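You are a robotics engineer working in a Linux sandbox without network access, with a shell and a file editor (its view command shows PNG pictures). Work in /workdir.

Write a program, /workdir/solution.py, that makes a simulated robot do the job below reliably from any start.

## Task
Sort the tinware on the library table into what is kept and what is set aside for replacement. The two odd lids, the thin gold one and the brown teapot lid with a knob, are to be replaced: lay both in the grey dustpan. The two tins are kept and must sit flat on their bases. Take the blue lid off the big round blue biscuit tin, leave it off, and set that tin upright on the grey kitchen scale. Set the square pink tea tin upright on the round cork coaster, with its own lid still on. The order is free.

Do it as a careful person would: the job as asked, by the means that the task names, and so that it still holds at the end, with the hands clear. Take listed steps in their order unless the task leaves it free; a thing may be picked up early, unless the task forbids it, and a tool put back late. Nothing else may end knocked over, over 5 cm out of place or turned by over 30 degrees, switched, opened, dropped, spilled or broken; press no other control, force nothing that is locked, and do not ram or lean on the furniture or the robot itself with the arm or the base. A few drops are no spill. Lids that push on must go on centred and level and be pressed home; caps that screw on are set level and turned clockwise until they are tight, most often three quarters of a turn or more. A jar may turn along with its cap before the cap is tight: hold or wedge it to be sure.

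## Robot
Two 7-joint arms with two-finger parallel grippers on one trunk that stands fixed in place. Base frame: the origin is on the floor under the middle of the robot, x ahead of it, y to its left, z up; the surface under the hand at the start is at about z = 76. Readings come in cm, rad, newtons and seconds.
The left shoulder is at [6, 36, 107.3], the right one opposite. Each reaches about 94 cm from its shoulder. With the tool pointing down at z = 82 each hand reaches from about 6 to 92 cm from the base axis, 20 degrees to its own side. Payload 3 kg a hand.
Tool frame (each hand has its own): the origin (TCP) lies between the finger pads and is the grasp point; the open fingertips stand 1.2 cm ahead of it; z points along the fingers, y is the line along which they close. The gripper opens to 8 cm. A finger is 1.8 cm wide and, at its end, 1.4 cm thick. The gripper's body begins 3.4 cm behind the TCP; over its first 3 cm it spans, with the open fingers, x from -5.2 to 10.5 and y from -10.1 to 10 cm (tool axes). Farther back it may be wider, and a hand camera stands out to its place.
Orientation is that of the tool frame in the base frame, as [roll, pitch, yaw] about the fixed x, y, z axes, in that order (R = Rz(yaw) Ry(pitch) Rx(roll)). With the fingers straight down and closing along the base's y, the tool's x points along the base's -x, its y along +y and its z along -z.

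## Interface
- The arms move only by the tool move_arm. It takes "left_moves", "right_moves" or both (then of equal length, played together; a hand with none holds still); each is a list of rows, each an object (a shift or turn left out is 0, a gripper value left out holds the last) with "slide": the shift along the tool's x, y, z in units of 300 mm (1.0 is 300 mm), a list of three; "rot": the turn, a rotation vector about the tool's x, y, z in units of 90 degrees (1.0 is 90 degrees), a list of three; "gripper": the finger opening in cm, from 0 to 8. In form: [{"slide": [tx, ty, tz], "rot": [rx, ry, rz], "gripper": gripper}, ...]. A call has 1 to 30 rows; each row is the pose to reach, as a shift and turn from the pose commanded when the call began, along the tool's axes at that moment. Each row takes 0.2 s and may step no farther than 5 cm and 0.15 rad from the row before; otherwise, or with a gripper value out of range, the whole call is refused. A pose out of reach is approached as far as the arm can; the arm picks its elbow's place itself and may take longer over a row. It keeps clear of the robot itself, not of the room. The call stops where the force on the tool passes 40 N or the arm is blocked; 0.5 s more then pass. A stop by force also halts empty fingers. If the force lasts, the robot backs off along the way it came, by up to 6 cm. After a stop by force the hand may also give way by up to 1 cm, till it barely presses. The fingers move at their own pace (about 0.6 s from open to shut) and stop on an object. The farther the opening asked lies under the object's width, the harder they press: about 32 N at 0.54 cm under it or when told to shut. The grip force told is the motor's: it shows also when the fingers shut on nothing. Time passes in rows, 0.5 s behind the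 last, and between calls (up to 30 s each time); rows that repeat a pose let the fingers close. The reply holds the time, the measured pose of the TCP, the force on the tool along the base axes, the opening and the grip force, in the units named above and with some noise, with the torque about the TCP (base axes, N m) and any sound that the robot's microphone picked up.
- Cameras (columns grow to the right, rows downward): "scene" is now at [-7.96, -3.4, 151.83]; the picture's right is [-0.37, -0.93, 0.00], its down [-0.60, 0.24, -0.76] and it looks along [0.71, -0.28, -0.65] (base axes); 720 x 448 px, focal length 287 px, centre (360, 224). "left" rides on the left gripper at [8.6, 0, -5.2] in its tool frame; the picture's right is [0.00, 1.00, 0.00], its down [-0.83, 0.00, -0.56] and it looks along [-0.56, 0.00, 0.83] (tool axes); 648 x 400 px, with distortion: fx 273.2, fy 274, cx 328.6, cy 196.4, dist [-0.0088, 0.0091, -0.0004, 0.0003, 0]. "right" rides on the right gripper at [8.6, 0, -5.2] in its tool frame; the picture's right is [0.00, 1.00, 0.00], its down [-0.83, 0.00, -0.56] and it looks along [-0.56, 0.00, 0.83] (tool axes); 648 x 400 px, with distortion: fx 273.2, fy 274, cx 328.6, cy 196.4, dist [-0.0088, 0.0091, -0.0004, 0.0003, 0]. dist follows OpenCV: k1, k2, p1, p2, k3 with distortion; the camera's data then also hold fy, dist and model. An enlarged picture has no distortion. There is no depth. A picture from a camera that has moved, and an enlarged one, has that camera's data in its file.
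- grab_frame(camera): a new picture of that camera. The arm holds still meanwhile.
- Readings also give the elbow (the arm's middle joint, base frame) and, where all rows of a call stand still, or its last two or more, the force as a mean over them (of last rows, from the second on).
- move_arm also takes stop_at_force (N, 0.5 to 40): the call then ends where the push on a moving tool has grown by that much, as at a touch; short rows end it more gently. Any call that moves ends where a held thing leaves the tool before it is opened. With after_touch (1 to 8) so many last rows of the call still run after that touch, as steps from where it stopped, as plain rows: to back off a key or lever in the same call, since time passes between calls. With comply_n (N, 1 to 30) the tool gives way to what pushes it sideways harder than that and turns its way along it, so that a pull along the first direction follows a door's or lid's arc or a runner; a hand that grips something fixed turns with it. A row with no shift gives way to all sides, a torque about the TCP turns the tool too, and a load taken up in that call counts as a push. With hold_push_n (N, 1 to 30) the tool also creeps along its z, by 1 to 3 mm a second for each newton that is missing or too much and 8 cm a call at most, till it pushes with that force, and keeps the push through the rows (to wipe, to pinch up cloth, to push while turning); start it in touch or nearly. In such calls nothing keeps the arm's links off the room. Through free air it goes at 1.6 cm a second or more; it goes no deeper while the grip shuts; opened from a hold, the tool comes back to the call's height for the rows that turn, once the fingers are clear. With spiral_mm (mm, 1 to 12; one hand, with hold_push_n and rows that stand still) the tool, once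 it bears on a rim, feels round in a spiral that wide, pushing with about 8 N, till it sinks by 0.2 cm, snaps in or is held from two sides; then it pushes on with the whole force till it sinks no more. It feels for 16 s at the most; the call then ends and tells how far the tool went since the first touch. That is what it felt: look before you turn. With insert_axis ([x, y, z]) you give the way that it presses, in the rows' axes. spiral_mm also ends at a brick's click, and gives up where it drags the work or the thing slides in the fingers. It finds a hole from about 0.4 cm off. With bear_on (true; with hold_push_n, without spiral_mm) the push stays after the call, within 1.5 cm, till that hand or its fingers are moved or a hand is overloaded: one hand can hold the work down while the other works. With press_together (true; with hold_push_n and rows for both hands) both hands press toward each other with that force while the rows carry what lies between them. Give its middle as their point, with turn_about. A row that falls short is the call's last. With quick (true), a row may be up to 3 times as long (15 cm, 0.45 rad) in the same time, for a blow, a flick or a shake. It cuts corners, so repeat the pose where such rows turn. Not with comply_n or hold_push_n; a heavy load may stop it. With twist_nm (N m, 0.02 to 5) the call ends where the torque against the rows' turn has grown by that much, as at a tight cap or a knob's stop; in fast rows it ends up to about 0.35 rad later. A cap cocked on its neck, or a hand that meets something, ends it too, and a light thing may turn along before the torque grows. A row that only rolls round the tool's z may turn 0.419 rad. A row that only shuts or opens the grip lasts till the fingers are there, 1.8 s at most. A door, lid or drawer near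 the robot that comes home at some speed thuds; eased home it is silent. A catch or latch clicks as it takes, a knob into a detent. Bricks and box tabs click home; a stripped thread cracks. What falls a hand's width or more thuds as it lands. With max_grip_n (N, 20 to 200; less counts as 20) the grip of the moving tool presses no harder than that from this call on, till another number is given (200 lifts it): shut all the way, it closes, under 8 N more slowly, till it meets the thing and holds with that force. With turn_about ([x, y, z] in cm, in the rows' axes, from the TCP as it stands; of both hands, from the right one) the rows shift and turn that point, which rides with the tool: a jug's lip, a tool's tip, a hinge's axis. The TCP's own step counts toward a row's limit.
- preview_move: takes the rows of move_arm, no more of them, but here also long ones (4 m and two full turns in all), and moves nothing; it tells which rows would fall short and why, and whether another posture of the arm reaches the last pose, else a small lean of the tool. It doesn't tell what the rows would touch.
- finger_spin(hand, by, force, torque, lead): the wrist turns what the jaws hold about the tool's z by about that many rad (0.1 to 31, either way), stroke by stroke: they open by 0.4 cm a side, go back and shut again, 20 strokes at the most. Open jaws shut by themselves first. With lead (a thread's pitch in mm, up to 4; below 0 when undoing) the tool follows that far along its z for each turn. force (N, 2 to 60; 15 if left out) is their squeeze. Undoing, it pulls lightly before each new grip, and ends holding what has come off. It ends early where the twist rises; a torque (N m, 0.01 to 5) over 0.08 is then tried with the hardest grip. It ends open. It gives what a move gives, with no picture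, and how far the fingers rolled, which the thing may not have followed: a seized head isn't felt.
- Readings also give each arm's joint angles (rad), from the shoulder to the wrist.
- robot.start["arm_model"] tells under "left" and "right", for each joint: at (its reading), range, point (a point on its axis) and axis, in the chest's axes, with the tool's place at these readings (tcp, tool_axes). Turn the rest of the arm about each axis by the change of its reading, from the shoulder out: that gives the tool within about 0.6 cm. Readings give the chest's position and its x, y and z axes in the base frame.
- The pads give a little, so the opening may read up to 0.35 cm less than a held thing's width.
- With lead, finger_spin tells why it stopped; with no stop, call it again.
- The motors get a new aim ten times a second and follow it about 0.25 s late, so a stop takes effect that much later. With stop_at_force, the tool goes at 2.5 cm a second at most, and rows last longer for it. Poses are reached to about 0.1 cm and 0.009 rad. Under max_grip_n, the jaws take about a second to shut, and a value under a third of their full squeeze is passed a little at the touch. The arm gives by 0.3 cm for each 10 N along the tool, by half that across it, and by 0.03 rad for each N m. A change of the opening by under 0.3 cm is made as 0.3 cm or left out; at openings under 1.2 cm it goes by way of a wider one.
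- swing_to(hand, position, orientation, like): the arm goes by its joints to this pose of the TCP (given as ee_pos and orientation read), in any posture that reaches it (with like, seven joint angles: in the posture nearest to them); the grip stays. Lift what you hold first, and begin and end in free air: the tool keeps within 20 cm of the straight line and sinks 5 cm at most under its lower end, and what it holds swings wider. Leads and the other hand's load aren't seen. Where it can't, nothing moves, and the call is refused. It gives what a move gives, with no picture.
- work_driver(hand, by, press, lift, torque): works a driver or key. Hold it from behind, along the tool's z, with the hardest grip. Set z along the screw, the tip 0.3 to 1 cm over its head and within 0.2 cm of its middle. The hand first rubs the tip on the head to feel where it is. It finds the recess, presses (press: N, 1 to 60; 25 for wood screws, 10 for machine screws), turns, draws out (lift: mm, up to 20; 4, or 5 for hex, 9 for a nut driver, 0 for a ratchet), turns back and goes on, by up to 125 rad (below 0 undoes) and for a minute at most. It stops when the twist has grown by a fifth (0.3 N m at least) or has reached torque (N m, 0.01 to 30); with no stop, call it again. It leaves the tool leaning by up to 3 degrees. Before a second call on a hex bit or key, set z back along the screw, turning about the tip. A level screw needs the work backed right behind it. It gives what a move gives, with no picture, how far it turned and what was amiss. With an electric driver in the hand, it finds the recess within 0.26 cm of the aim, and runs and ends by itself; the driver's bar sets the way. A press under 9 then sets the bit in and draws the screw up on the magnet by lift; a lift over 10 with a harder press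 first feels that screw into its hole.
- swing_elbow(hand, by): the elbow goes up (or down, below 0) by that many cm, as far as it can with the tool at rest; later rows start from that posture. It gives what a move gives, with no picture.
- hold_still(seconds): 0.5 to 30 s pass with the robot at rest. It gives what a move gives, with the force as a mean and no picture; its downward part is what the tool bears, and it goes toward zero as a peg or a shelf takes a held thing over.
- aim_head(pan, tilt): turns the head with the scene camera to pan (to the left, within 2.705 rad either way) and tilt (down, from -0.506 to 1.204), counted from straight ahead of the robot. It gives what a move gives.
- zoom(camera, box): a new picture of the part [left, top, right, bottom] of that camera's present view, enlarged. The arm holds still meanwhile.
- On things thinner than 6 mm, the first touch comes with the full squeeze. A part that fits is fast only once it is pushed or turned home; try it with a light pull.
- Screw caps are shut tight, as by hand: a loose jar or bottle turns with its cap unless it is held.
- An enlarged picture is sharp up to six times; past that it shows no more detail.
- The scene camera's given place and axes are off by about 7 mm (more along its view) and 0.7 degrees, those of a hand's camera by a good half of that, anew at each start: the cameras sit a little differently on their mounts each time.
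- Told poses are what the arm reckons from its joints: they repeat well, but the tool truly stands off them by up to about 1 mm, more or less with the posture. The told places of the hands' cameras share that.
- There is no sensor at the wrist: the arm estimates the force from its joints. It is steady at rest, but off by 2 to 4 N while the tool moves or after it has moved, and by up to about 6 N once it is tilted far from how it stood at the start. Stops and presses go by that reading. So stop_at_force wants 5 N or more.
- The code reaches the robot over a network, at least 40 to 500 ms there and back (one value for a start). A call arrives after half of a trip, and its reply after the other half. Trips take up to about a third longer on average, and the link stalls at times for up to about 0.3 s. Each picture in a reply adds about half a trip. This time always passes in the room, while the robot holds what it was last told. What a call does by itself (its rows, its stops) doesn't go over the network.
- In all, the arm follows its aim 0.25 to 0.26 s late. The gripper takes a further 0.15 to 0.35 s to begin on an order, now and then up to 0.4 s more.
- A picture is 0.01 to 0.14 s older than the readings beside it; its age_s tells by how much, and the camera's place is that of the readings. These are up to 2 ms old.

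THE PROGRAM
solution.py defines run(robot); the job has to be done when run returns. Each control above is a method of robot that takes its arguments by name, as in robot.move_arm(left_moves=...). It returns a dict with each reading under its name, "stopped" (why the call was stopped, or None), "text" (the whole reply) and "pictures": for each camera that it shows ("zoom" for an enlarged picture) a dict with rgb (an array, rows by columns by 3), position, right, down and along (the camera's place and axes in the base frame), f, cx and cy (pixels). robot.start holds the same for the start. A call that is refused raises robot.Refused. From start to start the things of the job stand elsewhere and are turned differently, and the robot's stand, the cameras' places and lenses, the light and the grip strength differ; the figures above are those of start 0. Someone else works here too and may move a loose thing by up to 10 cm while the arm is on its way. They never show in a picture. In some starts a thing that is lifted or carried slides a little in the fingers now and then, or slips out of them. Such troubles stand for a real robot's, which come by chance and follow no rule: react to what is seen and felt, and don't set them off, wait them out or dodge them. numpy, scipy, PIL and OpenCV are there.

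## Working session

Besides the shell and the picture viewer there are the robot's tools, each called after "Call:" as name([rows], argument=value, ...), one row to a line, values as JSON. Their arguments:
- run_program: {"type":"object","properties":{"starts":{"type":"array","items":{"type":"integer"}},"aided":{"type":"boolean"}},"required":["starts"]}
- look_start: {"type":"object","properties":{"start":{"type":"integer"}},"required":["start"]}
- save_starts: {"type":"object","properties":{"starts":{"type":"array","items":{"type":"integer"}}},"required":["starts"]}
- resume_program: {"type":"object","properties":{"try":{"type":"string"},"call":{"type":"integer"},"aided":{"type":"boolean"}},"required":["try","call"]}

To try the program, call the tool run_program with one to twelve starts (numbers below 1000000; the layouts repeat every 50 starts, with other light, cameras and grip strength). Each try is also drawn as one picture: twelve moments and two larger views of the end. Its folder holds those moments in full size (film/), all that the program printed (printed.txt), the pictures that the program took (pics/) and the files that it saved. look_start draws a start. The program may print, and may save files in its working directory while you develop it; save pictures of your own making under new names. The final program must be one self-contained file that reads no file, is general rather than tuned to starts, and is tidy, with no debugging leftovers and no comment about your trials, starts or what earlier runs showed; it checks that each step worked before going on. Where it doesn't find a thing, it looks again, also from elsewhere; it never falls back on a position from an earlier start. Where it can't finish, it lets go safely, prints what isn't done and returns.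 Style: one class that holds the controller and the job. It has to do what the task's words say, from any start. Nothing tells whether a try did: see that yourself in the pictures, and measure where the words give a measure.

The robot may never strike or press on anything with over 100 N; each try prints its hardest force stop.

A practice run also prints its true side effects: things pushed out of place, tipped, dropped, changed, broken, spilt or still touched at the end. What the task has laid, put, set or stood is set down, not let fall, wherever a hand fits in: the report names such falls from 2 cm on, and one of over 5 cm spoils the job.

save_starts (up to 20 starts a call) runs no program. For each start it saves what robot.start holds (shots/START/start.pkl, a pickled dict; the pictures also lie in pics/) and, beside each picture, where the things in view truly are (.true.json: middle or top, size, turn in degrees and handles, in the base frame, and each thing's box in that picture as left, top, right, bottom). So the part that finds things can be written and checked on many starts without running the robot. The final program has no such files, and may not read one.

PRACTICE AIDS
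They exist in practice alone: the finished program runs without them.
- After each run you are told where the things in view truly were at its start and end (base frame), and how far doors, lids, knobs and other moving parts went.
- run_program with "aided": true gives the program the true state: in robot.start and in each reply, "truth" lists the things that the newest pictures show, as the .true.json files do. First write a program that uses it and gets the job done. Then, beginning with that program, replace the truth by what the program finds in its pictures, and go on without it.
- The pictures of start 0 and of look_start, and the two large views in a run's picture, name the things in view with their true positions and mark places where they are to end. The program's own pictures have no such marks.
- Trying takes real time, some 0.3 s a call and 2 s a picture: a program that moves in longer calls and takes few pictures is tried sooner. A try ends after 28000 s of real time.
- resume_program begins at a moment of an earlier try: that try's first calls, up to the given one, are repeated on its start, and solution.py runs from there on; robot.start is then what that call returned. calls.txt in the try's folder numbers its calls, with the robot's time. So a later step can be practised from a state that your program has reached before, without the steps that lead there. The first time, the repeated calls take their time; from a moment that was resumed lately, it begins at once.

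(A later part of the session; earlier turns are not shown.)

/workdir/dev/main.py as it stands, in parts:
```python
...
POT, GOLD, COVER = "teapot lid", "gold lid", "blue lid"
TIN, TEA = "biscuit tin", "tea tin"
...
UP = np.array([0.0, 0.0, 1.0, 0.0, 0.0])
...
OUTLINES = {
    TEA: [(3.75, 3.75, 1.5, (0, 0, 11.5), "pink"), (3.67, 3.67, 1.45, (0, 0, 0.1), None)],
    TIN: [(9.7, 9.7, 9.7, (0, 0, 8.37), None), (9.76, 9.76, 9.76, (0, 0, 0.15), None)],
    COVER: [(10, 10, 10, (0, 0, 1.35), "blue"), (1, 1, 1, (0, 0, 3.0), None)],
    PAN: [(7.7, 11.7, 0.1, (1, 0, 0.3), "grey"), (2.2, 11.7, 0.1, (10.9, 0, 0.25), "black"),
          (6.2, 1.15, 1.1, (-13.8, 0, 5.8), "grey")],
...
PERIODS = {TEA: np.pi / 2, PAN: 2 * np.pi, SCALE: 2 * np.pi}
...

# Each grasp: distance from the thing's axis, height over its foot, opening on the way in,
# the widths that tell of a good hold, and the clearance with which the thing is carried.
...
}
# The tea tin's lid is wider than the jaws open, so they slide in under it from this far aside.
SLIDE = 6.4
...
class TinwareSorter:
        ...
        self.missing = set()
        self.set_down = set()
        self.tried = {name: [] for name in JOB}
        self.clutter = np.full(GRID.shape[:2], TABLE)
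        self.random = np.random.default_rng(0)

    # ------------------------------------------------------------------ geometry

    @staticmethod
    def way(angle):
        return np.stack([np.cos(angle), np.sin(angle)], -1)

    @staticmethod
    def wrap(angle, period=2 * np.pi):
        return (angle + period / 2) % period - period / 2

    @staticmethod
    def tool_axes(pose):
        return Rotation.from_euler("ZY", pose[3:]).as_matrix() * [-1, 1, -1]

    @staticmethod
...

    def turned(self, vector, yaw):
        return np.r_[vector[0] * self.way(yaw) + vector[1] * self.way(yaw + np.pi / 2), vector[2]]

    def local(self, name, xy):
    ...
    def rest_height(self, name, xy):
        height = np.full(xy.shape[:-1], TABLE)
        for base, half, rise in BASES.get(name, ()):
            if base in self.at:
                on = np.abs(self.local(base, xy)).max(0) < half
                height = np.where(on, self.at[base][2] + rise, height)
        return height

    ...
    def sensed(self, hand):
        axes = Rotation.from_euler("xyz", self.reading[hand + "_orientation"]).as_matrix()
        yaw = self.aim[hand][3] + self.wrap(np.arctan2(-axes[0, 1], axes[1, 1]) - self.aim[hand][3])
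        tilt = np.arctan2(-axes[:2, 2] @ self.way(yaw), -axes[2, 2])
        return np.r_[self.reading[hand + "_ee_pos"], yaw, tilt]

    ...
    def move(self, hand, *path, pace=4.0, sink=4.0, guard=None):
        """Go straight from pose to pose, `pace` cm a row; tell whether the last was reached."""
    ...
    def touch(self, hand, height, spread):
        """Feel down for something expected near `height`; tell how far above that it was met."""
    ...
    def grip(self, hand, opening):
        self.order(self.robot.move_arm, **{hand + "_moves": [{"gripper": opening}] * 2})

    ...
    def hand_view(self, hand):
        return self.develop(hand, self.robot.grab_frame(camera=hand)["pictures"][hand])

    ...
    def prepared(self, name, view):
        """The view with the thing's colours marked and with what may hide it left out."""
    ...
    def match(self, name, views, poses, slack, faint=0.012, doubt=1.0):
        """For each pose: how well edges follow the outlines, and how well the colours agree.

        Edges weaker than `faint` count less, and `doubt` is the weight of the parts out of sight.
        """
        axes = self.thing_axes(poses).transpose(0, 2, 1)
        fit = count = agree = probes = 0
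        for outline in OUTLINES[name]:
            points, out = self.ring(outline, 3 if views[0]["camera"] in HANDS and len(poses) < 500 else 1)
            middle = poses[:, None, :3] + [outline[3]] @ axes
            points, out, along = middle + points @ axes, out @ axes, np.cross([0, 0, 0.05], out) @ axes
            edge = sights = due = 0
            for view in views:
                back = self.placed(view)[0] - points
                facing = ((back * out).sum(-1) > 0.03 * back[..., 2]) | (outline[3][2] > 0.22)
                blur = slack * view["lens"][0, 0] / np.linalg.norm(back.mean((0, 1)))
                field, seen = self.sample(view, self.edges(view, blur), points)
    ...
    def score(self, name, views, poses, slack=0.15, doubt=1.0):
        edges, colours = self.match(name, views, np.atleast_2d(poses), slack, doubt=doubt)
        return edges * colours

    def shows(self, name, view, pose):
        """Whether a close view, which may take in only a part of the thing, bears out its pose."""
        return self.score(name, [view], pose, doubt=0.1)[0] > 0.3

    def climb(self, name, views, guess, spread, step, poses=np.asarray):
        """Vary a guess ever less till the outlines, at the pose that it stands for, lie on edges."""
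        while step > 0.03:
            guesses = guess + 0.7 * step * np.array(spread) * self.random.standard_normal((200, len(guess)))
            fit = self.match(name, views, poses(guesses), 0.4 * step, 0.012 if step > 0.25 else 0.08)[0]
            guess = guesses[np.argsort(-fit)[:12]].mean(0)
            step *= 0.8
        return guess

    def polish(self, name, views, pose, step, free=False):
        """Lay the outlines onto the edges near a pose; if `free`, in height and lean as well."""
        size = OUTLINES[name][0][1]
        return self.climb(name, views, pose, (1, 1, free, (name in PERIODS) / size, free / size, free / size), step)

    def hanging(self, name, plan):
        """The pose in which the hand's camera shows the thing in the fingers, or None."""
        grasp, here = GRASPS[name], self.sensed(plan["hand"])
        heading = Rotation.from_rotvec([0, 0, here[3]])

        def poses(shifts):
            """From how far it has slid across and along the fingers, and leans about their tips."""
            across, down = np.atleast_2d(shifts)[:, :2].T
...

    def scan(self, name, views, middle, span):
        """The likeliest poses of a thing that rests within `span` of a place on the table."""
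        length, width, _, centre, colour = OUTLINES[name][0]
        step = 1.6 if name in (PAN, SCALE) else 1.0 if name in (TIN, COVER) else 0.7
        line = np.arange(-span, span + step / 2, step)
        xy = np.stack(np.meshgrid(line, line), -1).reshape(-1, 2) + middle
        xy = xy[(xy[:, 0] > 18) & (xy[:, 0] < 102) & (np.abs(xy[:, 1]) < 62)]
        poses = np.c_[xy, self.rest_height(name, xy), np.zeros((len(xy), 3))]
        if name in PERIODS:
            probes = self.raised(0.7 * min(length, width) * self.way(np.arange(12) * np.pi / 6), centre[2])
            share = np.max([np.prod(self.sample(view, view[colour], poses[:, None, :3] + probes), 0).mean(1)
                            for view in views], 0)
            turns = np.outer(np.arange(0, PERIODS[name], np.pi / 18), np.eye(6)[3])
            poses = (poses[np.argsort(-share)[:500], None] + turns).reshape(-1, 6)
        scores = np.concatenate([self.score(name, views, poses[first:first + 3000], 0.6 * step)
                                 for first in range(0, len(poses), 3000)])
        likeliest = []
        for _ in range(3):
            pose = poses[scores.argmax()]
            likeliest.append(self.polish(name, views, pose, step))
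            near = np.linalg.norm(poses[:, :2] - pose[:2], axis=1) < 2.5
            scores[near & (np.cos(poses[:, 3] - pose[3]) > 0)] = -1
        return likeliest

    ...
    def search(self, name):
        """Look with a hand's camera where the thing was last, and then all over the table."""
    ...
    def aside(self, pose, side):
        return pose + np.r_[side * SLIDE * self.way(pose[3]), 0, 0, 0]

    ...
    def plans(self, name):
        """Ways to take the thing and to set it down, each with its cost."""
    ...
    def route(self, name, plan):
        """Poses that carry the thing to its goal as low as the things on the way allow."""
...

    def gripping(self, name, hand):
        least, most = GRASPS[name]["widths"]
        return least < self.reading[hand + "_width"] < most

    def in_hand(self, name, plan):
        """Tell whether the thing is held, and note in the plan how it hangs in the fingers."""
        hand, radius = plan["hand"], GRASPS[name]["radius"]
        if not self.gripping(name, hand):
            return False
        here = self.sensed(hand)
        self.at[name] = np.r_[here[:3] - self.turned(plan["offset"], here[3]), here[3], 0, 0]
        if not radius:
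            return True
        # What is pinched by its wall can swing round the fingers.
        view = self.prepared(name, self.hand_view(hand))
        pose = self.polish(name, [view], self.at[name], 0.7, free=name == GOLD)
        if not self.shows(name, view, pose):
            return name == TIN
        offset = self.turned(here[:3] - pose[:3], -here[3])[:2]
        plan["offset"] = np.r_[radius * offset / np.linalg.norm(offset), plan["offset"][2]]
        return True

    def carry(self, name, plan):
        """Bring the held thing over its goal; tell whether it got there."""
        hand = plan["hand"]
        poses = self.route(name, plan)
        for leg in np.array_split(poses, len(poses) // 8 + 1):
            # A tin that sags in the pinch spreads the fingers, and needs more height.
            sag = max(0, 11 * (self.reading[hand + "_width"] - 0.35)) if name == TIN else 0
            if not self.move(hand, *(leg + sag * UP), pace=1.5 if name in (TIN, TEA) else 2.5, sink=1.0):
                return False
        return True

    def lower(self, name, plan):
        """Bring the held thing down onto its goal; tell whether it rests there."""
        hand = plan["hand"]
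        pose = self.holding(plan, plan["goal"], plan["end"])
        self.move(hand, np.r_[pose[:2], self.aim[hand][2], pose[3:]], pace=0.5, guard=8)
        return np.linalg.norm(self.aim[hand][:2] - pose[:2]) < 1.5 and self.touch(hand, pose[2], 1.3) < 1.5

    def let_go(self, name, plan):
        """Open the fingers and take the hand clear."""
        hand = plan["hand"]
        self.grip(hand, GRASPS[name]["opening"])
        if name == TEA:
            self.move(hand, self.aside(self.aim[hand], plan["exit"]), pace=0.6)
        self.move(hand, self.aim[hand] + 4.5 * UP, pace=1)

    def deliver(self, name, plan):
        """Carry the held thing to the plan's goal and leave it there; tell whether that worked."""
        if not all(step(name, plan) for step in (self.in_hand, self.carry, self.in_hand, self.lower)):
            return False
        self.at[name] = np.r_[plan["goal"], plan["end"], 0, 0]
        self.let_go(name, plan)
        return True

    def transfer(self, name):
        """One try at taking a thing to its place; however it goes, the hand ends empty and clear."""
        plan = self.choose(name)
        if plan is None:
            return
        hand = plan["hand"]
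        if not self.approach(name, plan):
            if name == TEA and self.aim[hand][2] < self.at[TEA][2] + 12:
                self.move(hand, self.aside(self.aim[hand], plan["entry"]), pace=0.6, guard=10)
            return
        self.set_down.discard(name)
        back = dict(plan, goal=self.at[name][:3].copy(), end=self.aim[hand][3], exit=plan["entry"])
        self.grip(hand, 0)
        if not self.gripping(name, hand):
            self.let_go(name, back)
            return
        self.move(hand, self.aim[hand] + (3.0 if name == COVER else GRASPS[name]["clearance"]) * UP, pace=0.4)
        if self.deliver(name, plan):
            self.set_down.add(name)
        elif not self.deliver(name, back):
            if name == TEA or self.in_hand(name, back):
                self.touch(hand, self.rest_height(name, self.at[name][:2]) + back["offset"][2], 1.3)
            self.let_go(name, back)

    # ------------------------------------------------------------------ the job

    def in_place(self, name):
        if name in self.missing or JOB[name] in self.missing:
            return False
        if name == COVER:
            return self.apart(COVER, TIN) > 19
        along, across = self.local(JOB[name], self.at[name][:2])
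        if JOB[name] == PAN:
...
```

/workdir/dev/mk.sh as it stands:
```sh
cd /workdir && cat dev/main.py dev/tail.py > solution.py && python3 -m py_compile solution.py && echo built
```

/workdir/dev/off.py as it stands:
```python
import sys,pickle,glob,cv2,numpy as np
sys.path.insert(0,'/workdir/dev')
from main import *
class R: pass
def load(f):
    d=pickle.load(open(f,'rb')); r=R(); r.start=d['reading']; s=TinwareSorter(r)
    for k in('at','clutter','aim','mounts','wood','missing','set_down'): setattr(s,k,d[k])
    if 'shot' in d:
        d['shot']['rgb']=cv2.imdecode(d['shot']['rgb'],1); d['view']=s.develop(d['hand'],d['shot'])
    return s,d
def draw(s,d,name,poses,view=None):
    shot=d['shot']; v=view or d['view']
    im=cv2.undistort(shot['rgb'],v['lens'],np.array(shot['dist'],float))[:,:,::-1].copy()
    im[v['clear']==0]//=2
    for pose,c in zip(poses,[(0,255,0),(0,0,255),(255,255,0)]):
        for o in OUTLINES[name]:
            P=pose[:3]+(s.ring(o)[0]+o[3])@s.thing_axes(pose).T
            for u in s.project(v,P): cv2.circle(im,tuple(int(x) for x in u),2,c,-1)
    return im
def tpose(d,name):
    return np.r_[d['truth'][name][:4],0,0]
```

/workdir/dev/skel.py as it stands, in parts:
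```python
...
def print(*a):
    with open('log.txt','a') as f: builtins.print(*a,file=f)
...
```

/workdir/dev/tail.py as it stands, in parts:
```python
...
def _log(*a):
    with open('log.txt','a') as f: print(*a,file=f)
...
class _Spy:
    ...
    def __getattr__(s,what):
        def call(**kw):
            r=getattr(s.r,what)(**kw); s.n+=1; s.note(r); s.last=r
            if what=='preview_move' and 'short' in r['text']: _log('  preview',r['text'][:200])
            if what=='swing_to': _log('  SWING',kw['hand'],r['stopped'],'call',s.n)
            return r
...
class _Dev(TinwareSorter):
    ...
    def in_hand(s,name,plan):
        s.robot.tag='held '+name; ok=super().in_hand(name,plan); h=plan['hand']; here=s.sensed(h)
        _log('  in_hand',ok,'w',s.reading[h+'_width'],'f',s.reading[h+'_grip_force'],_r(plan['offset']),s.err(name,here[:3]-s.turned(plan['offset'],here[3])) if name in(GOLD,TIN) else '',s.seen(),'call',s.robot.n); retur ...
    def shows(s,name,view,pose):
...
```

```bash
cd /workdir && python3 - <<'E'
p='dev/main.py'; s=open(p).read()
def rep(a,b):
    global s
    assert s.count(a)==1,(s.count(a),a)
    s=s.replace(a,b)
rep(' and len(poses) < 500 else 1)',' else 1)')
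a=s.index('    def climb(self'); b=s.index('    def scan(self')
s=s[:a]+'''    def polish(self, name, views, pose, step, free=False):
        """Lay the outlines onto the edges near a pose; if `free`, in height and lean as well."""
        size = OUTLINES[name][0][1]
        spread = 0.7 * np.array([1, 1, free, (name in PERIODS) / size, free / size, free / size])
        while step > 0.03:
            poses = pose + step * spread * self.random.standard_normal((200, 6))
            fit = self.match(name, views, poses, 0.4 * step, 0.012 if step > 0.25 else 0.08)[0]
            pose = poses[np.argsort(-fit)[:12]].mean(0)
            step *= 0.8
        return pose

'''+s[b:]
a=s.index('    def gripping(self'); b=s.index('    def lower(self')
s=s[:a]+'''    def gripping(self, name, hand):
        least, most = GRASPS[name]["widths"]
        return least < self.reading[hand + "_width"] < most and "left the tool" not in (self.reading["stopped"] or "")

    def in_hand(self, name, plan):
        """Tell whether the thing is held, and note in the plan how far it has slid in the fingers."""
        hand, grasp = plan["hand"], GRASPS[name]
        if not self.gripping(name, hand):
            return False
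        here = self.sensed(hand)
        if grasp["slack"]:
            across, down = (axis.ravel() for axis in np.meshgrid(np.arange(-2.5, 2.55, 0.1),
                                                                 np.arange(-0.3, grasp["slack"], 0.1)))
            side = np.sign(plan["offset"][1]) * np.sqrt(np.abs(grasp["radius"] ** 2 - across ** 2))
            offsets = np.c_[across, side, grasp["height"] + down]
            poses = np.r_[here[:4], 0, 0] - np.pad(self.turned(offsets, here[3]), ((0, 0), (0, 3)))
            view = self.prepared(name, self.hand_view(hand))
            change = np.linalg.norm(offsets - plan["offset"], axis=1)
            best = (self.score(name, [view], poses, 0.1, 0.1) - 0.02 * change).argmax()
            if self.shows(name, view, poses[best]):
                plan["offset"] = offsets[best]
            elif name == GOLD:
                return False
        self.at[name] = np.r_[here[:3] - self.turned(plan["offset"], here[3]), here[3], 0, 0]
        return True

    def carry(self, name, plan):
        """Bring the held thing over its goal, checking the hold on the way; tell whether it got there."""
        hand, depth, pace = plan["hand"], plan["offset"][2], GRASPS[name]["pace"]
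        if np.linalg.norm(self.at[name][:2] - plan["goal"][:2]) < 2.5:
            return True
        poses = self.route(name, plan)
        for leg in np.array_split(poses, int(len(poses) / (4 * pace)) + 1):
            sag = max(0, plan["offset"][2] - depth)
            if name == TIN:
                # The tin droops when it slides or when it spreads the fingers.
                sag = 1.5 * sag + max(0, 11 * (self.reading[hand + "_width"] - 0.35))
            if not (self.move(hand, *(leg + sag * UP), pace=pace, sink=1.0) and self.in_hand(name, plan)):
                return False
        return True

'''+s[b:]
a=s.index('    def let_go(self'); b=s.index('    def transfer(self')
s=s[:a]+'''    def let_go(self, name, plan):
        """Open the fingers and take the hand clear."""
        hand = plan["hand"]
        under_lid = name == TEA and self.reading[hand + "_width"] > 5
        if under_lid or name != TEA:
            self.grip(hand, GRASPS[name]["opening"])
        if under_lid:
            pose = self.aim[hand].copy()
            pose[2] = min(pose[2], self.rest_height(TEA, pose[:2]) + GRASPS[TEA]["height"])
            self.move(hand, pose, pace=0.2, guard=6)
            self.move(hand, self.aside(self.aim[hand], plan["exit"]), pace=0.6)
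        self.move(hand, self.aim[hand] + 4.5 * UP, pace=1)

    def deliver(self, name, plan):
        """Carry the held thing to the plan's goal and leave it there; tell whether that worked."""
        if not (self.carry(name, plan) and self.lower(name, plan)):
            return False
        self.at[name] = np.r_[plan["goal"], plan["end"], 0, 0]
        self.let_go(name, plan)
        return True

'''+s[b:]
a=s.index('        self.set_down.discard(name)'); b=s.index('    # ------------------------------------------------------------------ the job')
s=s[:a]+'''        self.set_down.discard(name)
        back = dict(goal=self.at[name][:3].copy(), end=self.aim[hand][3], exit=plan["entry"])
        self.grip(hand, 0)
        if self.gripping(name, hand):
            self.move(hand, self.aim[hand] + GRASPS[name]["lift"] * UP, pace=0.4)
        firm = self.in_hand(name, plan) and plan["offset"][2] < GRASPS[name]["height"] + 1.5
        if firm and self.deliver(name, plan):
            self.set_down.add(name)
            return
        plan = dict(plan, **back)
        if self.in_hand(name, plan) and self.deliver(name, plan):
            return
        if self.in_hand(name, plan):
            self.touch(hand, self.rest_height(name, self.at[name][:2]) + plan["offset"][2], 1.3)
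        self.let_go(name, plan)

'''+s[b:]
a=s.index('# Each grasp:'); b=s.index("# The tea tin's lid is wider")
s=s[:a]+'''# Each grasp: its distance from the thing's axis and height over its foot, the opening on the way in,
# the widths that tell of a good hold, and how far the thing can slide down and still be held;
# then the first lift, the clearance over other things and the pace with which it is carried.
GRASPS = {
    GOLD: dict(radius=4.35, height=1.4, opening=2.4, widths=(-0.1, 0.7), slack=0.8, lift=1.2, clearance=1.2, pace=2.5),
    POT: dict(radius=0.0, height=3.6, opening=5.0, widths=(1.4, 2.3), slack=0.0, lift=1.2, clearance=1.2, pace=2.5),
    COVER: dict(radius=0.0, height=3.2, opening=5.0, widths=(1.5, 2.4), slack=0.0, lift=3.0, clearance=2.0, pace=2.5),
    TIN: dict(radius=9.47, height=6.2, opening=3.2, widths=(0.12, 1.2), slack=3.5, lift=3.0, clearance=3.0, pace=1.2),
    TEA: dict(radius=0.0, height=8.7, opening=8.0, widths=(6.9, 7.7), slack=2.0, lift=0.9, clearance=0.9, pace=1.2),
}
'''+s[b:]
rep('''    def turned(self, vector, yaw):
        return np.r_[vector[0] * self.way(yaw) + vector[1] * self.way(yaw + np.pi / 2), vector[2]]
''','''    @staticmethod
    def turned(vectors, yaw):
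        cos, sin = np.cos(yaw), np.sin(yaw)
        return vectors @ np.array([[cos, sin, 0], [-sin, cos, 0], [0, 0, 1]])
''')
open(p,'w').write(s)

p='dev/tail.py'; s=open(p).read()
rep("if name in(GOLD,TIN) else ''","if name in(GOLD,TIN,TEA) else ''")
rep("_log('  preview',r['text'][:200])","_log('  preview',r['text'][:140])")
open(p,'w').write(s)
E
cat > dev/t2.py <<'E'
from off import *
import time
pat=sys.argv[1]; names={'biscuit':TIN,'gold':GOLD,'tea tin':TEA}
for f in sorted(glob.glob('/workdir/runs/%s/view*'%pat)):
    d=pickle.load(open(f,'rb'))
    name=[v for k,v in names.items() if k in d['tag']]
    if not d['tag'].startswith('held') or not name: continue
    name=name[0]
    if len(sys.argv)>2 and sys.argv[2] not in name: continue
    s,d=load(f); h=d['hand']; here=s.sensed(h); t=d['truth'][name]; s.reading['stopped']=None
    off=s.turned(here[:3]-t[:3],-here[3]); s.hand_view=lambda hand:d['view']; g=GRASPS[name]
    plan=dict(hand=h,offset=np.array([0,np.sign(off[1])*g['radius'],g['height']])); t0=time.time()
    ok=s.in_hand(name,plan)
    print(f.split('/')[-2][4:],f[-7:-4],name[:4],np.round(off,1),t[4],ok,np.round(plan['offset']-off,1),'%.2f'%s.score(name,[s.prepared(name,d['view'])],s.at[name],doubt=0.1)[0],'%.1fs'%(time.time()-t0))
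E
cd dev; python3 t2.py '014_*' | sort -k3,3 -s | awk '/bisc/||/False/' | cut -c1-90; sh mk.sh
```

```text
start1 109 bisc [0.6 9.4 6.4] 1.0 True [ 0.1  0.1 -0.3] 0.67 0.2s
start1 113 bisc [0.6 9.4 6.3] 0.0 True [ 0.1  0.  -0.2] 0.64 0.1s
start14 124 bisc [-0.6  9.4  6.6] 1.0 True [-0.1 -0.  -0.1] 0.73 0.1s
start14 128 bisc [-0.6  9.5  6.9] 2.0 True [-0.1 -0.  -0.4] 0.70 0.1s
start16 107 bisc [0.7 9.4 6.4] 1.0 True [-0.   0.1 -0.2] 0.68 0.1s
start16 111 bisc [0.6 9.4 6.5] 1.0 True [-0.   0.1 -0.2] 0.62 0.1s
start2 128 bisc [1.2 9.4 9.4] 0.0 True [ 0.1 -0.  -0. ] 0.74 0.1s
start2 132 bisc [ 1.8  8.7 12.3] 8.0 True [-0.5  0.6 -2.8] 0.65 0.2s
start2 135 bisc [1.2 9.3 9.8] 1.0 True [ 0.3  0.  -0.9] 0.70 0.1s
start2 139 bisc [1.2 9.4 9.4] 0.0 True [-0.1 -0.   0.2] 0.72 0.1s
start5 107 bisc [1.1 9.3 6.7] 1.0 True [ 0.   0.1 -0.4] 0.67 0.1s
start5 111 bisc [1.1 9.4 6.5] 1.0 True [-0. -0. -0.] 0.57 0.1s
start9 131 bisc [ 0.7 -9.5  6.6] 1.0 True [ 0.1  0.  -0.5] 0.71 0.1s
start9 135 bisc [ 0.7 -9.4  6.8] 2.0 True [ 0.1 -0.  -0.7] 0.67 0.1s
start2 063 gold [-1.6 -6.6  8.5] 0.0 False [ 1.6  2.2 -7.1] -0.02 0.0s
start2 064 gold [-1.6 -6.6  8.5] 0.0 False [ 1.6  2.2 -7.1] -0.03 0.0s
start9 061 gold [-0.3 -7.   6. ] 4.0 False [ 0.3  2.7 -4.6] 0.03 0.1s
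start9 062 gold [-0.3 -7.   6. ] 4.0 False [ 0.3  2.7 -4.6] 0.03 0.1s
built
```

```bash
cd /workdir && cat > dev/sum.py <<'E'
import sys,glob,re
for d in sorted(glob.glob('/workdir/runs/%s_*'%sys.argv[1]),key=lambda d:int(d.split('start')[1])):
    print('==',d.split('/')[-1]); nprev=0; plans=[]; touches=[]; shows={}
    try: L=open(d+'/log.txt').read().split('\n')
    except: continue
    for l in L:
        l=l.strip()
        if l.startswith('preview'): nprev+=1; continue
        if l.startswith('plan'):
            m=re.search(r"plan (\w+).*'hand': '(\w).*'cost': ([-\d.]+)",l); plans.append('%s:%s%.0f'%(m[1],m[2],float(m[3])) if m else l); continue
        if l.startswith('touch'): touches.append(l[6:]); continue
        if l.startswith('approach True') or l.startswith('in_hand True'):
            m=re.search(r'shows ([-\d. ]+)',l); e=re.search(r'\(\[([^\]]*)\]',l)
            big=e and max(abs(float(x)) for x in e[1].split(',')[:2])>0.45 or e and abs(float(e[1].split(',')[2]))>0.9
            if big or (m and min(map(float,m[1].split()))<0.4): print('  ',l[:150])
            continue
        if l.startswith(('mounts','route')) or (l.startswith('survey') and '{' not in l) or not l: continue
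        l=re.sub(r"\{.*?\} ","",l,1) if l.startswith('STOP') else l
        l=re.sub(r"stopped in (row \d+) \(\w+ hand\): ",r"\1 ",l); l=re.sub(r"; the commanded pose.*? call"," call",l); l=re.sub(r"time: .* call","short call",l)
        if l.startswith('END'): l=re.sub(r' (lid|tin) ',' ',l).replace(' t0','')
        print('  ',l[:200])
    print('   plans',' '.join(plans),'| touches',' '.join(touches),'| previews failed',nprev)
E
```

```text
(no output)
```

Call:
run_program(starts=[2,9,0,3,4,6], aided=true)

```text
start 2: the program crashed; ended at 448 s after 191 calls; force stops 0; side effects: tea tin is still touched; picture: runs/015_start2/film.png
truly, at the start (base frame, cm): wax tin lid middle [50.2, 9.0, 85.2], turned -90.0 degrees; dustpan top [42.0, -37.0, 76.5], turned -90.0 degrees; teapot lid middle [68.9, -19.7, 78.0], turned 111.0 degrees; biscuit tin middle [57.0, 10.0, 80.2], turned -90.0 degrees; kitchen scale pan top [89.8, -1.0, 77.8], turned -90.0 degrees; tea tin middle [36.5, 7.3, 81.6], turned -162.0 degrees; coaster middle [65.1, -7.2, 76.3], turned -179.0 degrees; lid middle [57.0, 10.0, 84.8], turned -90.0 degrees; mug middle [69.0, -36.0, 80.7], turned -70.0 degrees; lid middle [36.5, 7.3, 86.7], turned -162.0 degrees; kettle lid middle [92.4, -35.6, 97.5], turned to -0.0 degrees (shut 0.0, open 82.0); mug middle [74.0, -50.0, 80.7], turned -120.0 degrees; teaspoon middle [59.0, -47.0, 76.7], turned -85.0 degrees; kettle switch middle [81.7, -38.1, 79.8], turned to 0.0 degrees (shut 0.0, open 14.0); dustpan middle [42.0, -33.2, 79.2], turned -90.0 degrees; milk jug middle [85.0, -21.0, 81.0], turned 90.0 degrees
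truly, at the end (base frame, cm): wax tin lid middle [47.5, -37.7, 76.8], turned -92.0 degrees; dustpan top [42.0, -37.0, 76.5], turned -90.0 degrees; teapot lid middle [36.1, -37.2, 78.4], turned 159.0 degrees; biscuit tin middle [88.7, 0.6, 82.0], turned -94.0 degrees; tea tin middle [36.6, 7.3, 82.6], turned -162.0 degrees; coaster middle [65.1, -7.2, 76.3], turned -179.0 degrees; lid middle [36.6, 7.2, 87.6], turned -162.0 degrees; middle table drawer middle [46.1, -10.0, 65.3], slid to 0.0 (shut 0.0, open 28.1); lid middle [50.9, 34.0, 77.7], turned -90.0 degrees; left table drawer middle [46.1, 43.3, 65.3], slid to 0.0 (shut 0.0, open 28.1); book middle [67.0, 56.0, 77.5], turned 38.0 degrees
truly, parts that move: kettle lid turns from 0 (shut) to 82 (open) degrees: -0 at the start, -0 to -0 on the way, -0 at the end; kettle switch turns from 0 (shut) to 14 (open) degrees: 0 at the start, 0 to 0 on the way, 0 at the end; kitchen scale tare button slides from 0 (shut) to 2 (open) mm: -0 at the start, -0 to -0 on the way, -0 at the end; middle table drawer slides from 0 (shut) to 281 (open) mm: 0 at the start, 0 to 0 on the way, 0 at the end; left table drawer slides from 0 (shut) to 281 (open) mm: 0 at the start, 0 to 0 on the way, 0 at the end; right table drawer slides from 0 (shut) to 281 (open) mm: 0 at the start, 0 to 0 on the way, 0 at the end
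Traceback (most recent call last):
  File "solution.py", line 959, in run
    try: _Dev(_Spy(robot)).run()
         ~~~~~~~~~~~~~~~~~~~~~^^
  File "solution.py", line 954, in run
    super().run(); T=s.robot.truth
    ~~~~~~~~~~~^^
  File "solution.py", line 871, in run
    self.transfer(steps[0])
    ~~~~~~~~~~~~~^^^^^^^^^^
  File "solution.py", line 831, in transfer
    firm = self.in_hand(name, plan) and plan["offset"][2] < GRASPS[name]["height"] + 1.5
           ~~~~~~~~~~~~^^^^^^^^^^^^
  File "solution.py", line 946, in in_hand
    _log('  in_hand',ok,'w',s.reading[h+'_width'],'f',s.reading[h+'_grip_force'],_r(plan['offset']),s.err(name,here[:3]-s.turned(plan['offset'],here[3])) if name in(GOLD,TIN,TEA) else '',s.seen(),'call',s.robot.n); return ok
                                                                                                    ~~~~~^^^^^^^^^^^^^^^^^^^^^^^^^^^^^^^^^^^^^^^^^^^^^^^^
  File "solution.py", line 913, in err
    return _r(p[:3]-t[:3]),*(['yaw',_r(np.degrees(s.wrap(p[3]-t[3],PERIODS[name])),1)] if name in PERIODS else []),*(['tilt',float(t[4])] if t[4] else [])
                                                         ~^^^
IndexError: index 3 is out of bounds for axis 0 with size 3

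start 9: the program crashed; ended at 447 s after 207 calls; force stops 0; side effects: tea tin is still touched; wax lid was dropped, not set down; wax tin lid was let fall 10 cm into its place; picture: runs/015_start9/film.png
truly, at the start (base frame, cm): wax tin lid middle [45.2, 14.0, 85.2], turned -90.0 degrees; dustpan top [37.0, -32.0, 76.5], turned -90.0 degrees; teapot lid middle [58.0, -17.0, 78.0], turned -90.0 degrees; biscuit tin middle [52.0, 15.0, 80.2], turned -90.0 degrees; kitchen scale pan top [84.8, 4.0, 77.8], turned -90.0 degrees; tea tin middle [45.2, -3.0, 81.6], turned 24.0 degrees; coaster middle [59.2, -6.1, 76.3], turned 180.0 degrees; lid middle [52.0, 15.0, 84.8], turned -90.0 degrees; lid middle [45.2, -3.0, 86.7], turned 24.0 degrees; mug middle [64.0, -31.0, 80.7], turned -70.0 degrees; dustpan middle [37.0, -28.2, 79.2], turned -90.0 degrees; teaspoon middle [54.0, -42.0, 76.7], turned -85.0 degrees; kettle lid middle [87.4, -30.6, 97.5], turned to -0.0 degrees (shut 0.0, open 82.0); mug middle [69.0, -45.0, 80.7], turned -120.0 degrees; kettle switch middle [76.7, -33.1, 79.8], turned to 0.0 degrees (shut 0.0, open 14.0); milk jug middle [80.0, -16.0, 81.0], turned 90.0 degrees
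truly, at the end (base frame, cm): 
truly, parts that move: kettle lid turns from 0 (shut) to 82 (open) degrees: -0 at the start, -0 to -0 on the way, -0 at the end; kettle switch turns from 0 (shut) to 14 (open) degrees: 0 at the start, 0 to 0 on the way, 0 at the end; right table drawer slides from 0 (shut) to 281 (open) mm: 0 at the start, 0 to 0 on the way, 0 at the end; kitchen scale tare button slides from 0 (shut) to 2 (open) mm: -0 at the start, -0 to -0 on the way, -0 at the end; middle table drawer slides from 0 (shut) to 281 (open) mm: 0 at the start, 0 to 0 on the way, 0 at the end; left table drawer slides from 0 (shut) to 281 (open) mm: 0 at the start, 0 to 0 on the way, 0 at the end
Traceback (most recent call last):
  File "solution.py", line 959, in run
    try: _Dev(_Spy(robot)).run()
         ~~~~~~~~~~~~~~~~~~~~~^^
  File "solution.py", line 954, in run
    super().run(); T=s.robot.truth
    ~~~~~~~~~~~^^
  File "solution.py", line 871, in run
    self.transfer(steps[0])
    ~~~~~~~~~~~~~^^^^^^^^^^
  File "solution.py", line 831, in transfer
    firm = self.in_hand(name, plan) and plan["offset"][2] < GRASPS[name]["height"] + 1.5
           ~~~~~~~~~~~~^^^^^^^^^^^^
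  File "solution.py", line 946, in in_hand
    _log('  in_hand',ok,'w',s.reading[h+'_width'],'f',s.reading[h+'_grip_force'],_r(plan['offset']),s.err(name,here[:3]-s.turned(plan['offset'],here[3])) if name in(GOLD,TIN,TEA) else '',s.seen(),'call',s.robot.n); return ok
                                                                                                    ~~~~~^^^^^^^^^^^^^^^^^^^^^^^^^^^^^^^^^^^^^^^^^^^^^^^^
  File "solution.py", line 913, in err
    return _r(p[:3]-t[:3]),*(['yaw',_r(np.degrees(s.wrap(p[3]-t[3],PERIODS[name])),1)] if name in PERIODS else []),*(['tilt',float(t[4])] if t[4] else [])
                                                         ~^^^
IndexError: index 3 is out of bounds for axis 0 with size 3

start 0: the program crashed; ended at 270 s after 147 calls; force stops 0; side effects: tea tin is still touched; picture: runs/015_start0/film.png
truly, at the start (base frame, cm): wax tin lid middle [45.2, 19.0, 85.2], turned -90.0 degrees; dustpan top [34.3, -40.7, 76.5], turned 92.0 degrees; teapot lid middle [56.7, -12.4, 78.0], turned 160.0 degrees; biscuit tin middle [52.0, 20.0, 80.2], turned -90.0 degrees; kitchen scale pan top [84.8, 9.0, 77.8], turned -90.0 degrees; tea tin middle [37.2, -18.1, 81.6], turned 97.0 degrees; coaster middle [53.8, 0.7, 76.3], turned 81.0 degrees; lid middle [52.0, 20.0, 84.8], turned -90.0 degrees; mug middle [64.0, -26.0, 80.7], turned -70.0 degrees; kettle lid middle [87.4, -25.6, 97.5], turned to -0.0 degrees (shut 0.0, open 82.0); mug middle [69.0, -40.0, 80.7], turned -120.0 degrees; kettle switch middle [76.7, -28.1, 79.8], turned to 0.0 degrees (shut 0.0, open 14.0); lid middle [37.2, -18.1, 86.7], turned 97.0 degrees; teaspoon middle [54.0, -37.0, 76.7], turned -85.0 degrees; kettle middle [86.7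, -28.3, 87.4], turned -105.0 degrees; milk jug middle [80.0, -11.0, 81.0], turned 90.0 degrees
truly, at the end (base frame, cm): wax tin lid middle [38.7, -39.9, 76.8], turned -92.0 degrees; dustpan top [34.3, -40.7, 76.5], turned 92.0 degrees; teapot lid middle [27.6, -37.1, 78.4], turned 100.0 degrees; biscuit tin middle [84.9, 9.4, 82.0], turned -94.0 degrees; tea tin middle [37.3, -18.1, 82.6], turned 97.0 degrees; coaster middle [53.8, 0.7, 76.3], turned 81.0 degrees; lid middle [37.3, -18.1, 87.7], turned 97.0 degrees; dustpan middle [34.4, -44.5, 79.2], turned 92.0 degrees; middle table drawer middle [41.1, 0.0, 65.3], slid to 0.0 (shut 0.0, open 28.1); mug middle [64.0, -26.0, 80.7], turned -70.0 degrees; teaspoon middle [54.0, -37.0, 76.7], turned -85.0 degrees; mug middle [69.0, -40.0, 80.7], turned -120.0 degrees; water jug middle [63.0, -79.0, 86.5], turned 70.0 degrees; book middle [61.0, -58.0, 77.5], turned -179.0 degrees; right table drawer middle [41.1, -53.3, 65.3], slid to 0.0 (shut 0.0, open 28.1); kettle switch middle [76.7, -28.1, 79.8], turned to 0.0 degrees (shut 0.0, open 14.0)
truly, parts that move: kettle lid turns from 0 (shut) to 82 (open) degrees: -0 at the start, -0 to -0 on the way, -0 at the end; kettle switch turns from 0 (shut) to 14 (open) degrees: 0 at the start, 0 to 0 on the way, 0 at the end; kitchen scale tare button slides from 0 (shut) to 2 (open) mm: -0 at the start, -0 to -0 on the way, -0 at the end; middle table drawer slides from 0 (shut) to 281 (open) mm: 0 at the start, 0 to 0 on the way, 0 at the end; left table drawer slides from 0 (shut) to 281 (open) mm: 0 at the start, 0 to 0 on the way, 0 at the end; right table drawer slides from 0 (shut) to 281 (open) mm: 0 at the start, 0 to 0 on the way, 0 at the end
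Traceback (most recent call last):
  File "solution.py", line 959, in run
    try: _Dev(_Spy(robot)).run()
         ~~~~~~~~~~~~~~~~~~~~~^^
  File "solution.py", line 954, in run
    super().run(); T=s.robot.truth
    ~~~~~~~~~~~^^
  File "solution.py", line 871, in run
    self.transfer(steps[0])
    ~~~~~~~~~~~~~^^^^^^^^^^
  File "solution.py", line 831, in transfer
    firm = self.in_hand(name, plan) and plan["offset"][2] < GRASPS[name]["height"] + 1.5
           ~~~~~~~~~~~~^^^^^^^^^^^^
  File "solution.py", line 946, in in_hand
    _log('  in_hand',ok,'w',s.reading[h+'_width'],'f',s.reading[h+'_grip_force'],_r(plan['offset']),s.err(name,here[:3]-s.turned(plan['offset'],here[3])) if name in(GOLD,TIN,TEA) else '',s.seen(),'call',s.robot.n); return ok
                                                                                                    ~~~~~^^^^^^^^^^^^^^^^^^^^^^^^^^^^^^^^^^^^^^^^^^^^^^^^
  File "solution.py", line 913, in err
    return _r(p[:3]-t[:3]),*(['yaw',_r(np.degrees(s.wrap(p[3]-t[3],PERIODS[name])),1)] if name in PERIODS else []),*(['tilt',float(t[4])] if t[4] else [])
                                                         ~^^^
IndexError: index 3 is out of bounds for axis 0 with size 3

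start 3: the program crashed; ended at 298 s after 141 calls; force stops 0; side effects: tea tin is still touched; picture: runs/015_start3/film.png
truly, at the start (base frame, cm): wax tin lid middle [45.2, 14.0, 85.2], turned -90.0 degrees; dustpan top [38.0, -36.9, 76.5], turned -91.0 degrees; teapot lid middle [56.5, -14.2, 78.0], turned -4.0 degrees; biscuit tin middle [52.0, 15.0, 80.2], turned -90.0 degrees; kitchen scale pan top [84.8, 4.0, 77.8], turned -90.0 degrees; tea tin middle [34.9, -4.9, 81.6], turned 6.0 degrees; coaster middle [59.8, -2.2, 76.3], turned 85.0 degrees; lid middle [52.0, 15.0, 84.8], turned -90.0 degrees; mug middle [64.0, -31.0, 80.7], turned -70.0 degrees; lid middle [34.9, -4.9, 86.7], turned 6.0 degrees; dustpan middle [38.1, -33.1, 79.2], turned -91.0 degrees; teaspoon middle [54.0, -42.0, 76.7], turned -85.0 degrees; mug middle [69.0, -45.0, 80.7], turned -120.0 degrees; kettle lid middle [87.4, -30.6, 97.5], turned to -0.0 degrees (shut 0.0, open 82.0); kettle switch middle [76.7, -33.1, 79.8], turned to 0.0 degrees (shut 0.0, open 14.0); milk jug middle [80.0, -16.0, 81.0], turned 90.0 degrees
truly, at the end (base frame, cm): wax tin lid middle [45.7, -40.7, 76.8], turned -91.0 degrees; dustpan top [38.2, -36.9, 76.5], turned -91.0 degrees; teapot lid middle [34.2, -37.4, 78.4], turned -4.0 degrees; biscuit tin middle [85.2, 4.1, 82.0], turned -86.0 degrees; tea tin middle [34.9, -5.0, 82.6], turned 6.0 degrees; coaster middle [59.8, -2.2, 76.3], turned 85.0 degrees; lid middle [34.9, -5.0, 87.7], turned 6.0 degrees; middle table drawer middle [41.1, -5.0, 65.3], slid to 0.0 (shut 0.0, open 28.1); dustpan middle [38.2, -33.1, 79.2], turned -91.0 degrees; mug middle [64.0, -31.0, 80.7], turned -70.0 degrees; lid middle [38.0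, 33.1, 77.7], turned -90.0 degrees; book middle [62.0, 61.0, 77.5], turned 38.0 degrees; kitchen scale tare button middle [74.4, -1.5, 77.9], slid to -0.0 (shut 0.0, open 0.2); teaspoon middle [54.0, -42.0, 76.7], turned -85.0 degrees
truly, parts that move: kettle lid turns from 0 (shut) to 82 (open) degrees: -0 at the start, -0 to -0 on the way, -0 at the end; kettle switch turns from 0 (shut) to 14 (open) degrees: 0 at the start, 0 to 0 on the way, 0 at the end; right table drawer slides from 0 (shut) to 281 (open) mm: 0 at the start, 0 to 0 on the way, 0 at the end; kitchen scale tare button slides from 0 (shut) to 2 (open) mm: -0 at the start, -0 to -0 on the way, -0 at the end; middle table drawer slides from 0 (shut) to 281 (open) mm: 0 at the start, 0 to 0 on the way, 0 at the end; left table drawer slides from 0 (shut) to 281 (open) mm: 0 at the start, 0 to 0 on the way, 0 at the end
Traceback (most recent call last):
  File "solution.py", line 959, in run
    try: _Dev(_Spy(robot)).run()
         ~~~~~~~~~~~~~~~~~~~~~^^
  File "solution.py", line 954, in run
    super().run(); T=s.robot.truth
    ~~~~~~~~~~~^^
  File "solution.py", line 871, in run
    self.transfer(steps[0])
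    ~~~~~~~~~~~~~^^^^^^^^^^
  File "solution.py", line 831, in transfer
    firm = self.in_hand(name, plan) and plan["offset"][2] < GRASPS[name]["height"] + 1.5
           ~~~~~~~~~~~~^^^^^^^^^^^^
  File "solution.py", line 946, in in_hand
    _log('  in_hand',ok,'w',s.reading[h+'_width'],'f',s.reading[h+'_grip_force'],_r(plan['offset']),s.err(name,here[:3]-s.turned(plan['offset'],here[3])) if name in(GOLD,TIN,TEA) else '',s.seen(),'call',s.robot.n); return ok
                                                                                                    ~~~~~^^^^^^^^^^^^^^^^^^^^^^^^^^^^^^^^^^^^^^^^^^^^^^^^
  File "solution.py", line 913, in err
    return _r(p[:3]-t[:3]),*(['yaw',_r(np.degrees(s.wrap(p[3]-t[3],PERIODS[name])),1)] if name in PERIODS else []),*(['tilt',float(t[4])] if t[4] else [])
                                                         ~^^^
IndexError: index 3 is out of bounds for axis 0 with size 3

start 4: the program crashed; ended at 269 s after 140 calls; force stops 0; side effects: tea tin is still touched; picture: runs/015_start4/film.png
truly, at the start (base frame, cm): wax tin lid middle [50.2, 19.0, 85.2], turned -90.0 degrees; dustpan top [42.0, -27.0, 76.5], turned -90.0 degrees; teapot lid middle [66.6, -12.5, 78.0], turned 109.0 degrees; biscuit tin middle [57.0, 20.0, 80.2], turned -90.0 degrees; kitchen scale pan top [89.8, 9.0, 77.8], turned -90.0 degrees; tea tin middle [42.4, 4.4, 81.6], turned -89.0 degrees; coaster middle [65.5, 1.5, 76.3], turned 9.0 degrees; lid middle [57.0, 20.0, 84.8], turned -90.0 degrees; lid middle [42.4, 4.4, 86.7], turned -89.0 degrees; mug middle [69.0, -26.0, 80.7], turned -70.0 degrees; kettle lid middle [92.4, -25.6, 97.5], turned to -0.0 degrees (shut 0.0, open 82.0); kettle switch middle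 [81.7, -28.1, 79.8], turned to 0.0 degrees (shut 0.0, open 14.0); milk jug middle [85.0, -11.0, 81.0], turned 90.0 degrees; dustpan middle [42.0, -23.2, 79.2], turned -90.0 degrees; mug middle [74.0, -40.0, 80.7], turned -120.0 degrees; teaspoon middle [59.0, -37.0, 76.7], turned -85.0 degrees
truly, at the end (base frame, cm): wax tin lid middle [46.8, -27.3, 76.8], turned -91.0 degrees; dustpan top [42.0, -27.0, 76.5], turned -90.0 degrees; teapot lid middle [36.7, -27.5, 78.4], turned 139.0 degrees; biscuit tin middle [90.0, 9.5, 82.0], turned -94.0 degrees; tea tin middle [42.4, 4.3, 82.5], turned -89.0 degrees; coaster middle [65.5, 1.5, 76.3], turned 9.0 degrees; lid middle [42.4, 4.3, 87.6], turned -89.0 degrees; middle table drawer middle [46.1, 0.0, 65.3], slid to 0.0 (shut 0.0, open 28.1); dustpan middle [42.0, -23.2, 79.2], turned -90.0 degrees; kitchen scale tare button middle [79.4, 3.5, 77.9], slid to -0.0 (shut 0.0, open 0.2); mug middle [69.0, -26.0, 80.7], turned -70.0 degrees; lid middle [51.0, 44.0, 77.7], turned -90.0 degrees; water jug middle [68.0, -79.0, 86.5], turned 70.0 degrees; book middle [66.0, -58.0, 77.5], turned -179.0 degrees
truly, parts that move: kettle lid turns from 0 (shut) to 82 (open) degrees: -0 at the start, -0 to -0 on the way, -0 at the end; kettle switch turns from 0 (shut) to 14 (open) degrees: 0 at the start, 0 to 0 on the way, 0 at the end; middle table drawer slides from 0 (shut) to 281 (open) mm: 0 at the start, 0 to 0 on the way, 0 at the end; kitchen scale tare button slides from 0 (shut) to 2 (open) mm: -0 at the start, -0 to -0 on the way, -0 at the end; left table drawer slides from 0 (shut) to 281 (open) mm: 0 at the start, 0 to 0 on the way, 0 at the end; right table drawer slides from 0 (shut) to 281 (open) mm: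 0 at the start, 0 to 0 on the way, 0 at the end
Traceback (most recent call last):
  File "solution.py", line 959, in run
    try: _Dev(_Spy(robot)).run()
         ~~~~~~~~~~~~~~~~~~~~~^^
  File "solution.py", line 954, in run
    super().run(); T=s.robot.truth
    ~~~~~~~~~~~^^
  File "solution.py", line 871, in run
    self.transfer(steps[0])
    ~~~~~~~~~~~~~^^^^^^^^^^
  File "solution.py", line 831, in transfer
    firm = self.in_hand(name, plan) and plan["offset"][2] < GRASPS[name]["height"] + 1.5
           ~~~~~~~~~~~~^^^^^^^^^^^^
  File "solution.py", line 946, in in_hand
    _log('  in_hand',ok,'w',s.reading[h+'_width'],'f',s.reading[h+'_grip_force'],_r(plan['offset']),s.err(name,here[:3]-s.turned(plan['offset'],here[3])) if name in(GOLD,TIN,TEA) else '',s.seen(),'call',s.robot.n); return ok
                                                                                                    ~~~~~^^^^^^^^^^^^^^^^^^^^^^^^^^^^^^^^^^^^^^^^^^^^^^^^
  File "solution.py", line 913, in err
    return _r(p[:3]-t[:3]),*(['yaw',_r(np.degrees(s.wrap(p[3]-t[3],PERIODS[name])),1)] if name in PERIODS else []),*(['tilt',float(t[4])] if t[4] else [])
                                                         ~^^^
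IndexError: index 3 is out of bounds for axis 0 with size 3

start 6: the program crashed; ended at 278 s after 141 calls; force stops 0; side effects: tea tin is still touched; picture: runs/015_start6/film.png
truly, at the start (base frame, cm): wax tin lid middle [40.2, 19.0, 85.2], turned -90.0 degrees; dustpan top [32.0, -27.0, 76.5], turned -90.0 degrees; teapot lid middle [53.0, -12.0, 78.0], turned -90.0 degrees; biscuit tin middle [47.0, 20.0, 80.2], turned -90.0 degrees; kitchen scale pan top [79.8, 9.0, 77.8], turned -90.0 degrees; tea tin middle [33.8, 1.9, 81.6], turned 67.0 degrees; coaster middle [48.2, 1.8, 76.3], turned 71.0 degrees; mug middle [59.0, -26.0, 80.7], turned -70.0 degrees; lid middle [47.0, 20.0, 84.8], turned -90.0 degrees; lid middle [33.8, 1.9, 86.7], turned 67.0 degrees; dustpan middle [32.0, -23.2, 79.2], turned -90.0 degrees; kettle lid middle [82.4, -25.6, 97.5], turned to -0.0 degrees (shut 0.0, open 82.0); teaspoon middle [49.0, -37.0, 76.7], turned -85.0 degrees; kettle switch middle [71.7, -28.1, 79.8], turned to 0.0 degrees (shut 0.0, open 14.0); mug middle [64.0, -40.0, 80.7], turned -120.0 degrees; milk jug middle [75.0, -11.0, 81.0], turned 90.0 degrees
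truly, at the end (base frame, cm): wax tin lid middle [36.7, -27.4, 76.8], turned -106.0 degrees; dustpan top [32.0, -27.0, 76.5], turned -90.0 degrees; teapot lid middle [26.7, -27.5, 78.4], turned -75.0 degrees; biscuit tin middle [80.1, 9.5, 82.0], turned -88.0 degrees; tea tin middle [33.8, 2.0, 82.0], turned 68.0 degrees; coaster middle [48.2, 1.8, 76.3], turned 71.0 degrees; lid middle [33.8, 2.0, 87.1], turned 68.0 degrees; middle table drawer middle [36.1, 0.0, 65.3], slid to 0.0 (shut 0.0, open 28.1); dustpan middle [32.0, -23.2, 79.2], turned -90.0 degrees; kitchen scale tare button middle [69.4, 3.5, 77.9], slid to -0.0 (shut 0.0, open 0.2); mug middle [59.0, -26.0, 80.7], turned -70.0 degrees; lid middle [40.9, 44.0, 77.7], turned -90.0 degrees; book middle [57.0, 66.0, 77.5], turned 38.0 degrees; milk jug middle [75.0, -11.0, 81.0], turned 90.0 degrees; teaspoon middle [49.0, -37.0, 76.7], turned -85.0 degrees
truly, parts that move: kettle lid turns from 0 (shut) to 82 (open) degrees: -0 at the start, -0 to -0 on the way, -0 at the end; kettle switch turns from 0 (shut) to 14 (open) degrees: 0 at the start, 0 to 0 on the way, 0 at the end; kitchen scale tare button slides from 0 (shut) to 2 (open) mm: -0 at the start, -0 to -0 on the way, -0 at the end; middle table drawer slides from 0 (shut) to 281 (open) mm: 0 at the start, 0 to 0 on the way, 0 at the end; right table drawer slides from 0 (shut) to 281 (open) mm: 0 at the start, 0 to 0 on the way, 0 at the end; left table drawer slides from 0 (shut) to 281 (open) mm: 0 at the start, 0 to 0 on the way, 0 at the end
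Traceback (most recent call last):
  File "solution.py", line 959, in run
    try: _Dev(_Spy(robot)).run()
         ~~~~~~~~~~~~~~~~~~~~~^^
  File "solution.py", line 954, in run
    super().run(); T=s.robot.truth
    ~~~~~~~~~~~^^
  File "solution.py", line 871, in run
    self.transfer(steps[0])
    ~~~~~~~~~~~~~^^^^^^^^^^
  File "solution.py", line 831, in transfer
    firm = self.in_hand(name, plan) and plan["offset"][2] < GRASPS[name]["height"] + 1.5
           ~~~~~~~~~~~~^^^^^^^^^^^^
  File "solution.py", line 946, in in_hand
    _log('  in_hand',ok,'w',s.reading[h+'_width'],'f',s.reading[h+'_grip_force'],_r(plan['offset']),s.err(name,here[:3]-s.turned(plan['offset'],here[3])) if name in(GOLD,TIN,TEA) else '',s.seen(),'call',s.robot.n); return ok
                                                                                                    ~~~~~^^^^^^^^^^^^^^^^^^^^^^^^^^^^^^^^^^^^^^^^^^^^^^^^
  File "solution.py", line 913, in err
    return _r(p[:3]-t[:3]),*(['yaw',_r(np.degrees(s.wrap(p[3]-t[3],PERIODS[name])),1)] if name in PERIODS else []),*(['tilt',float(t[4])] if t[4] else [])
                                                         ~^^^
IndexError: index 3 is out of bounds for axis 0 with size 3
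```

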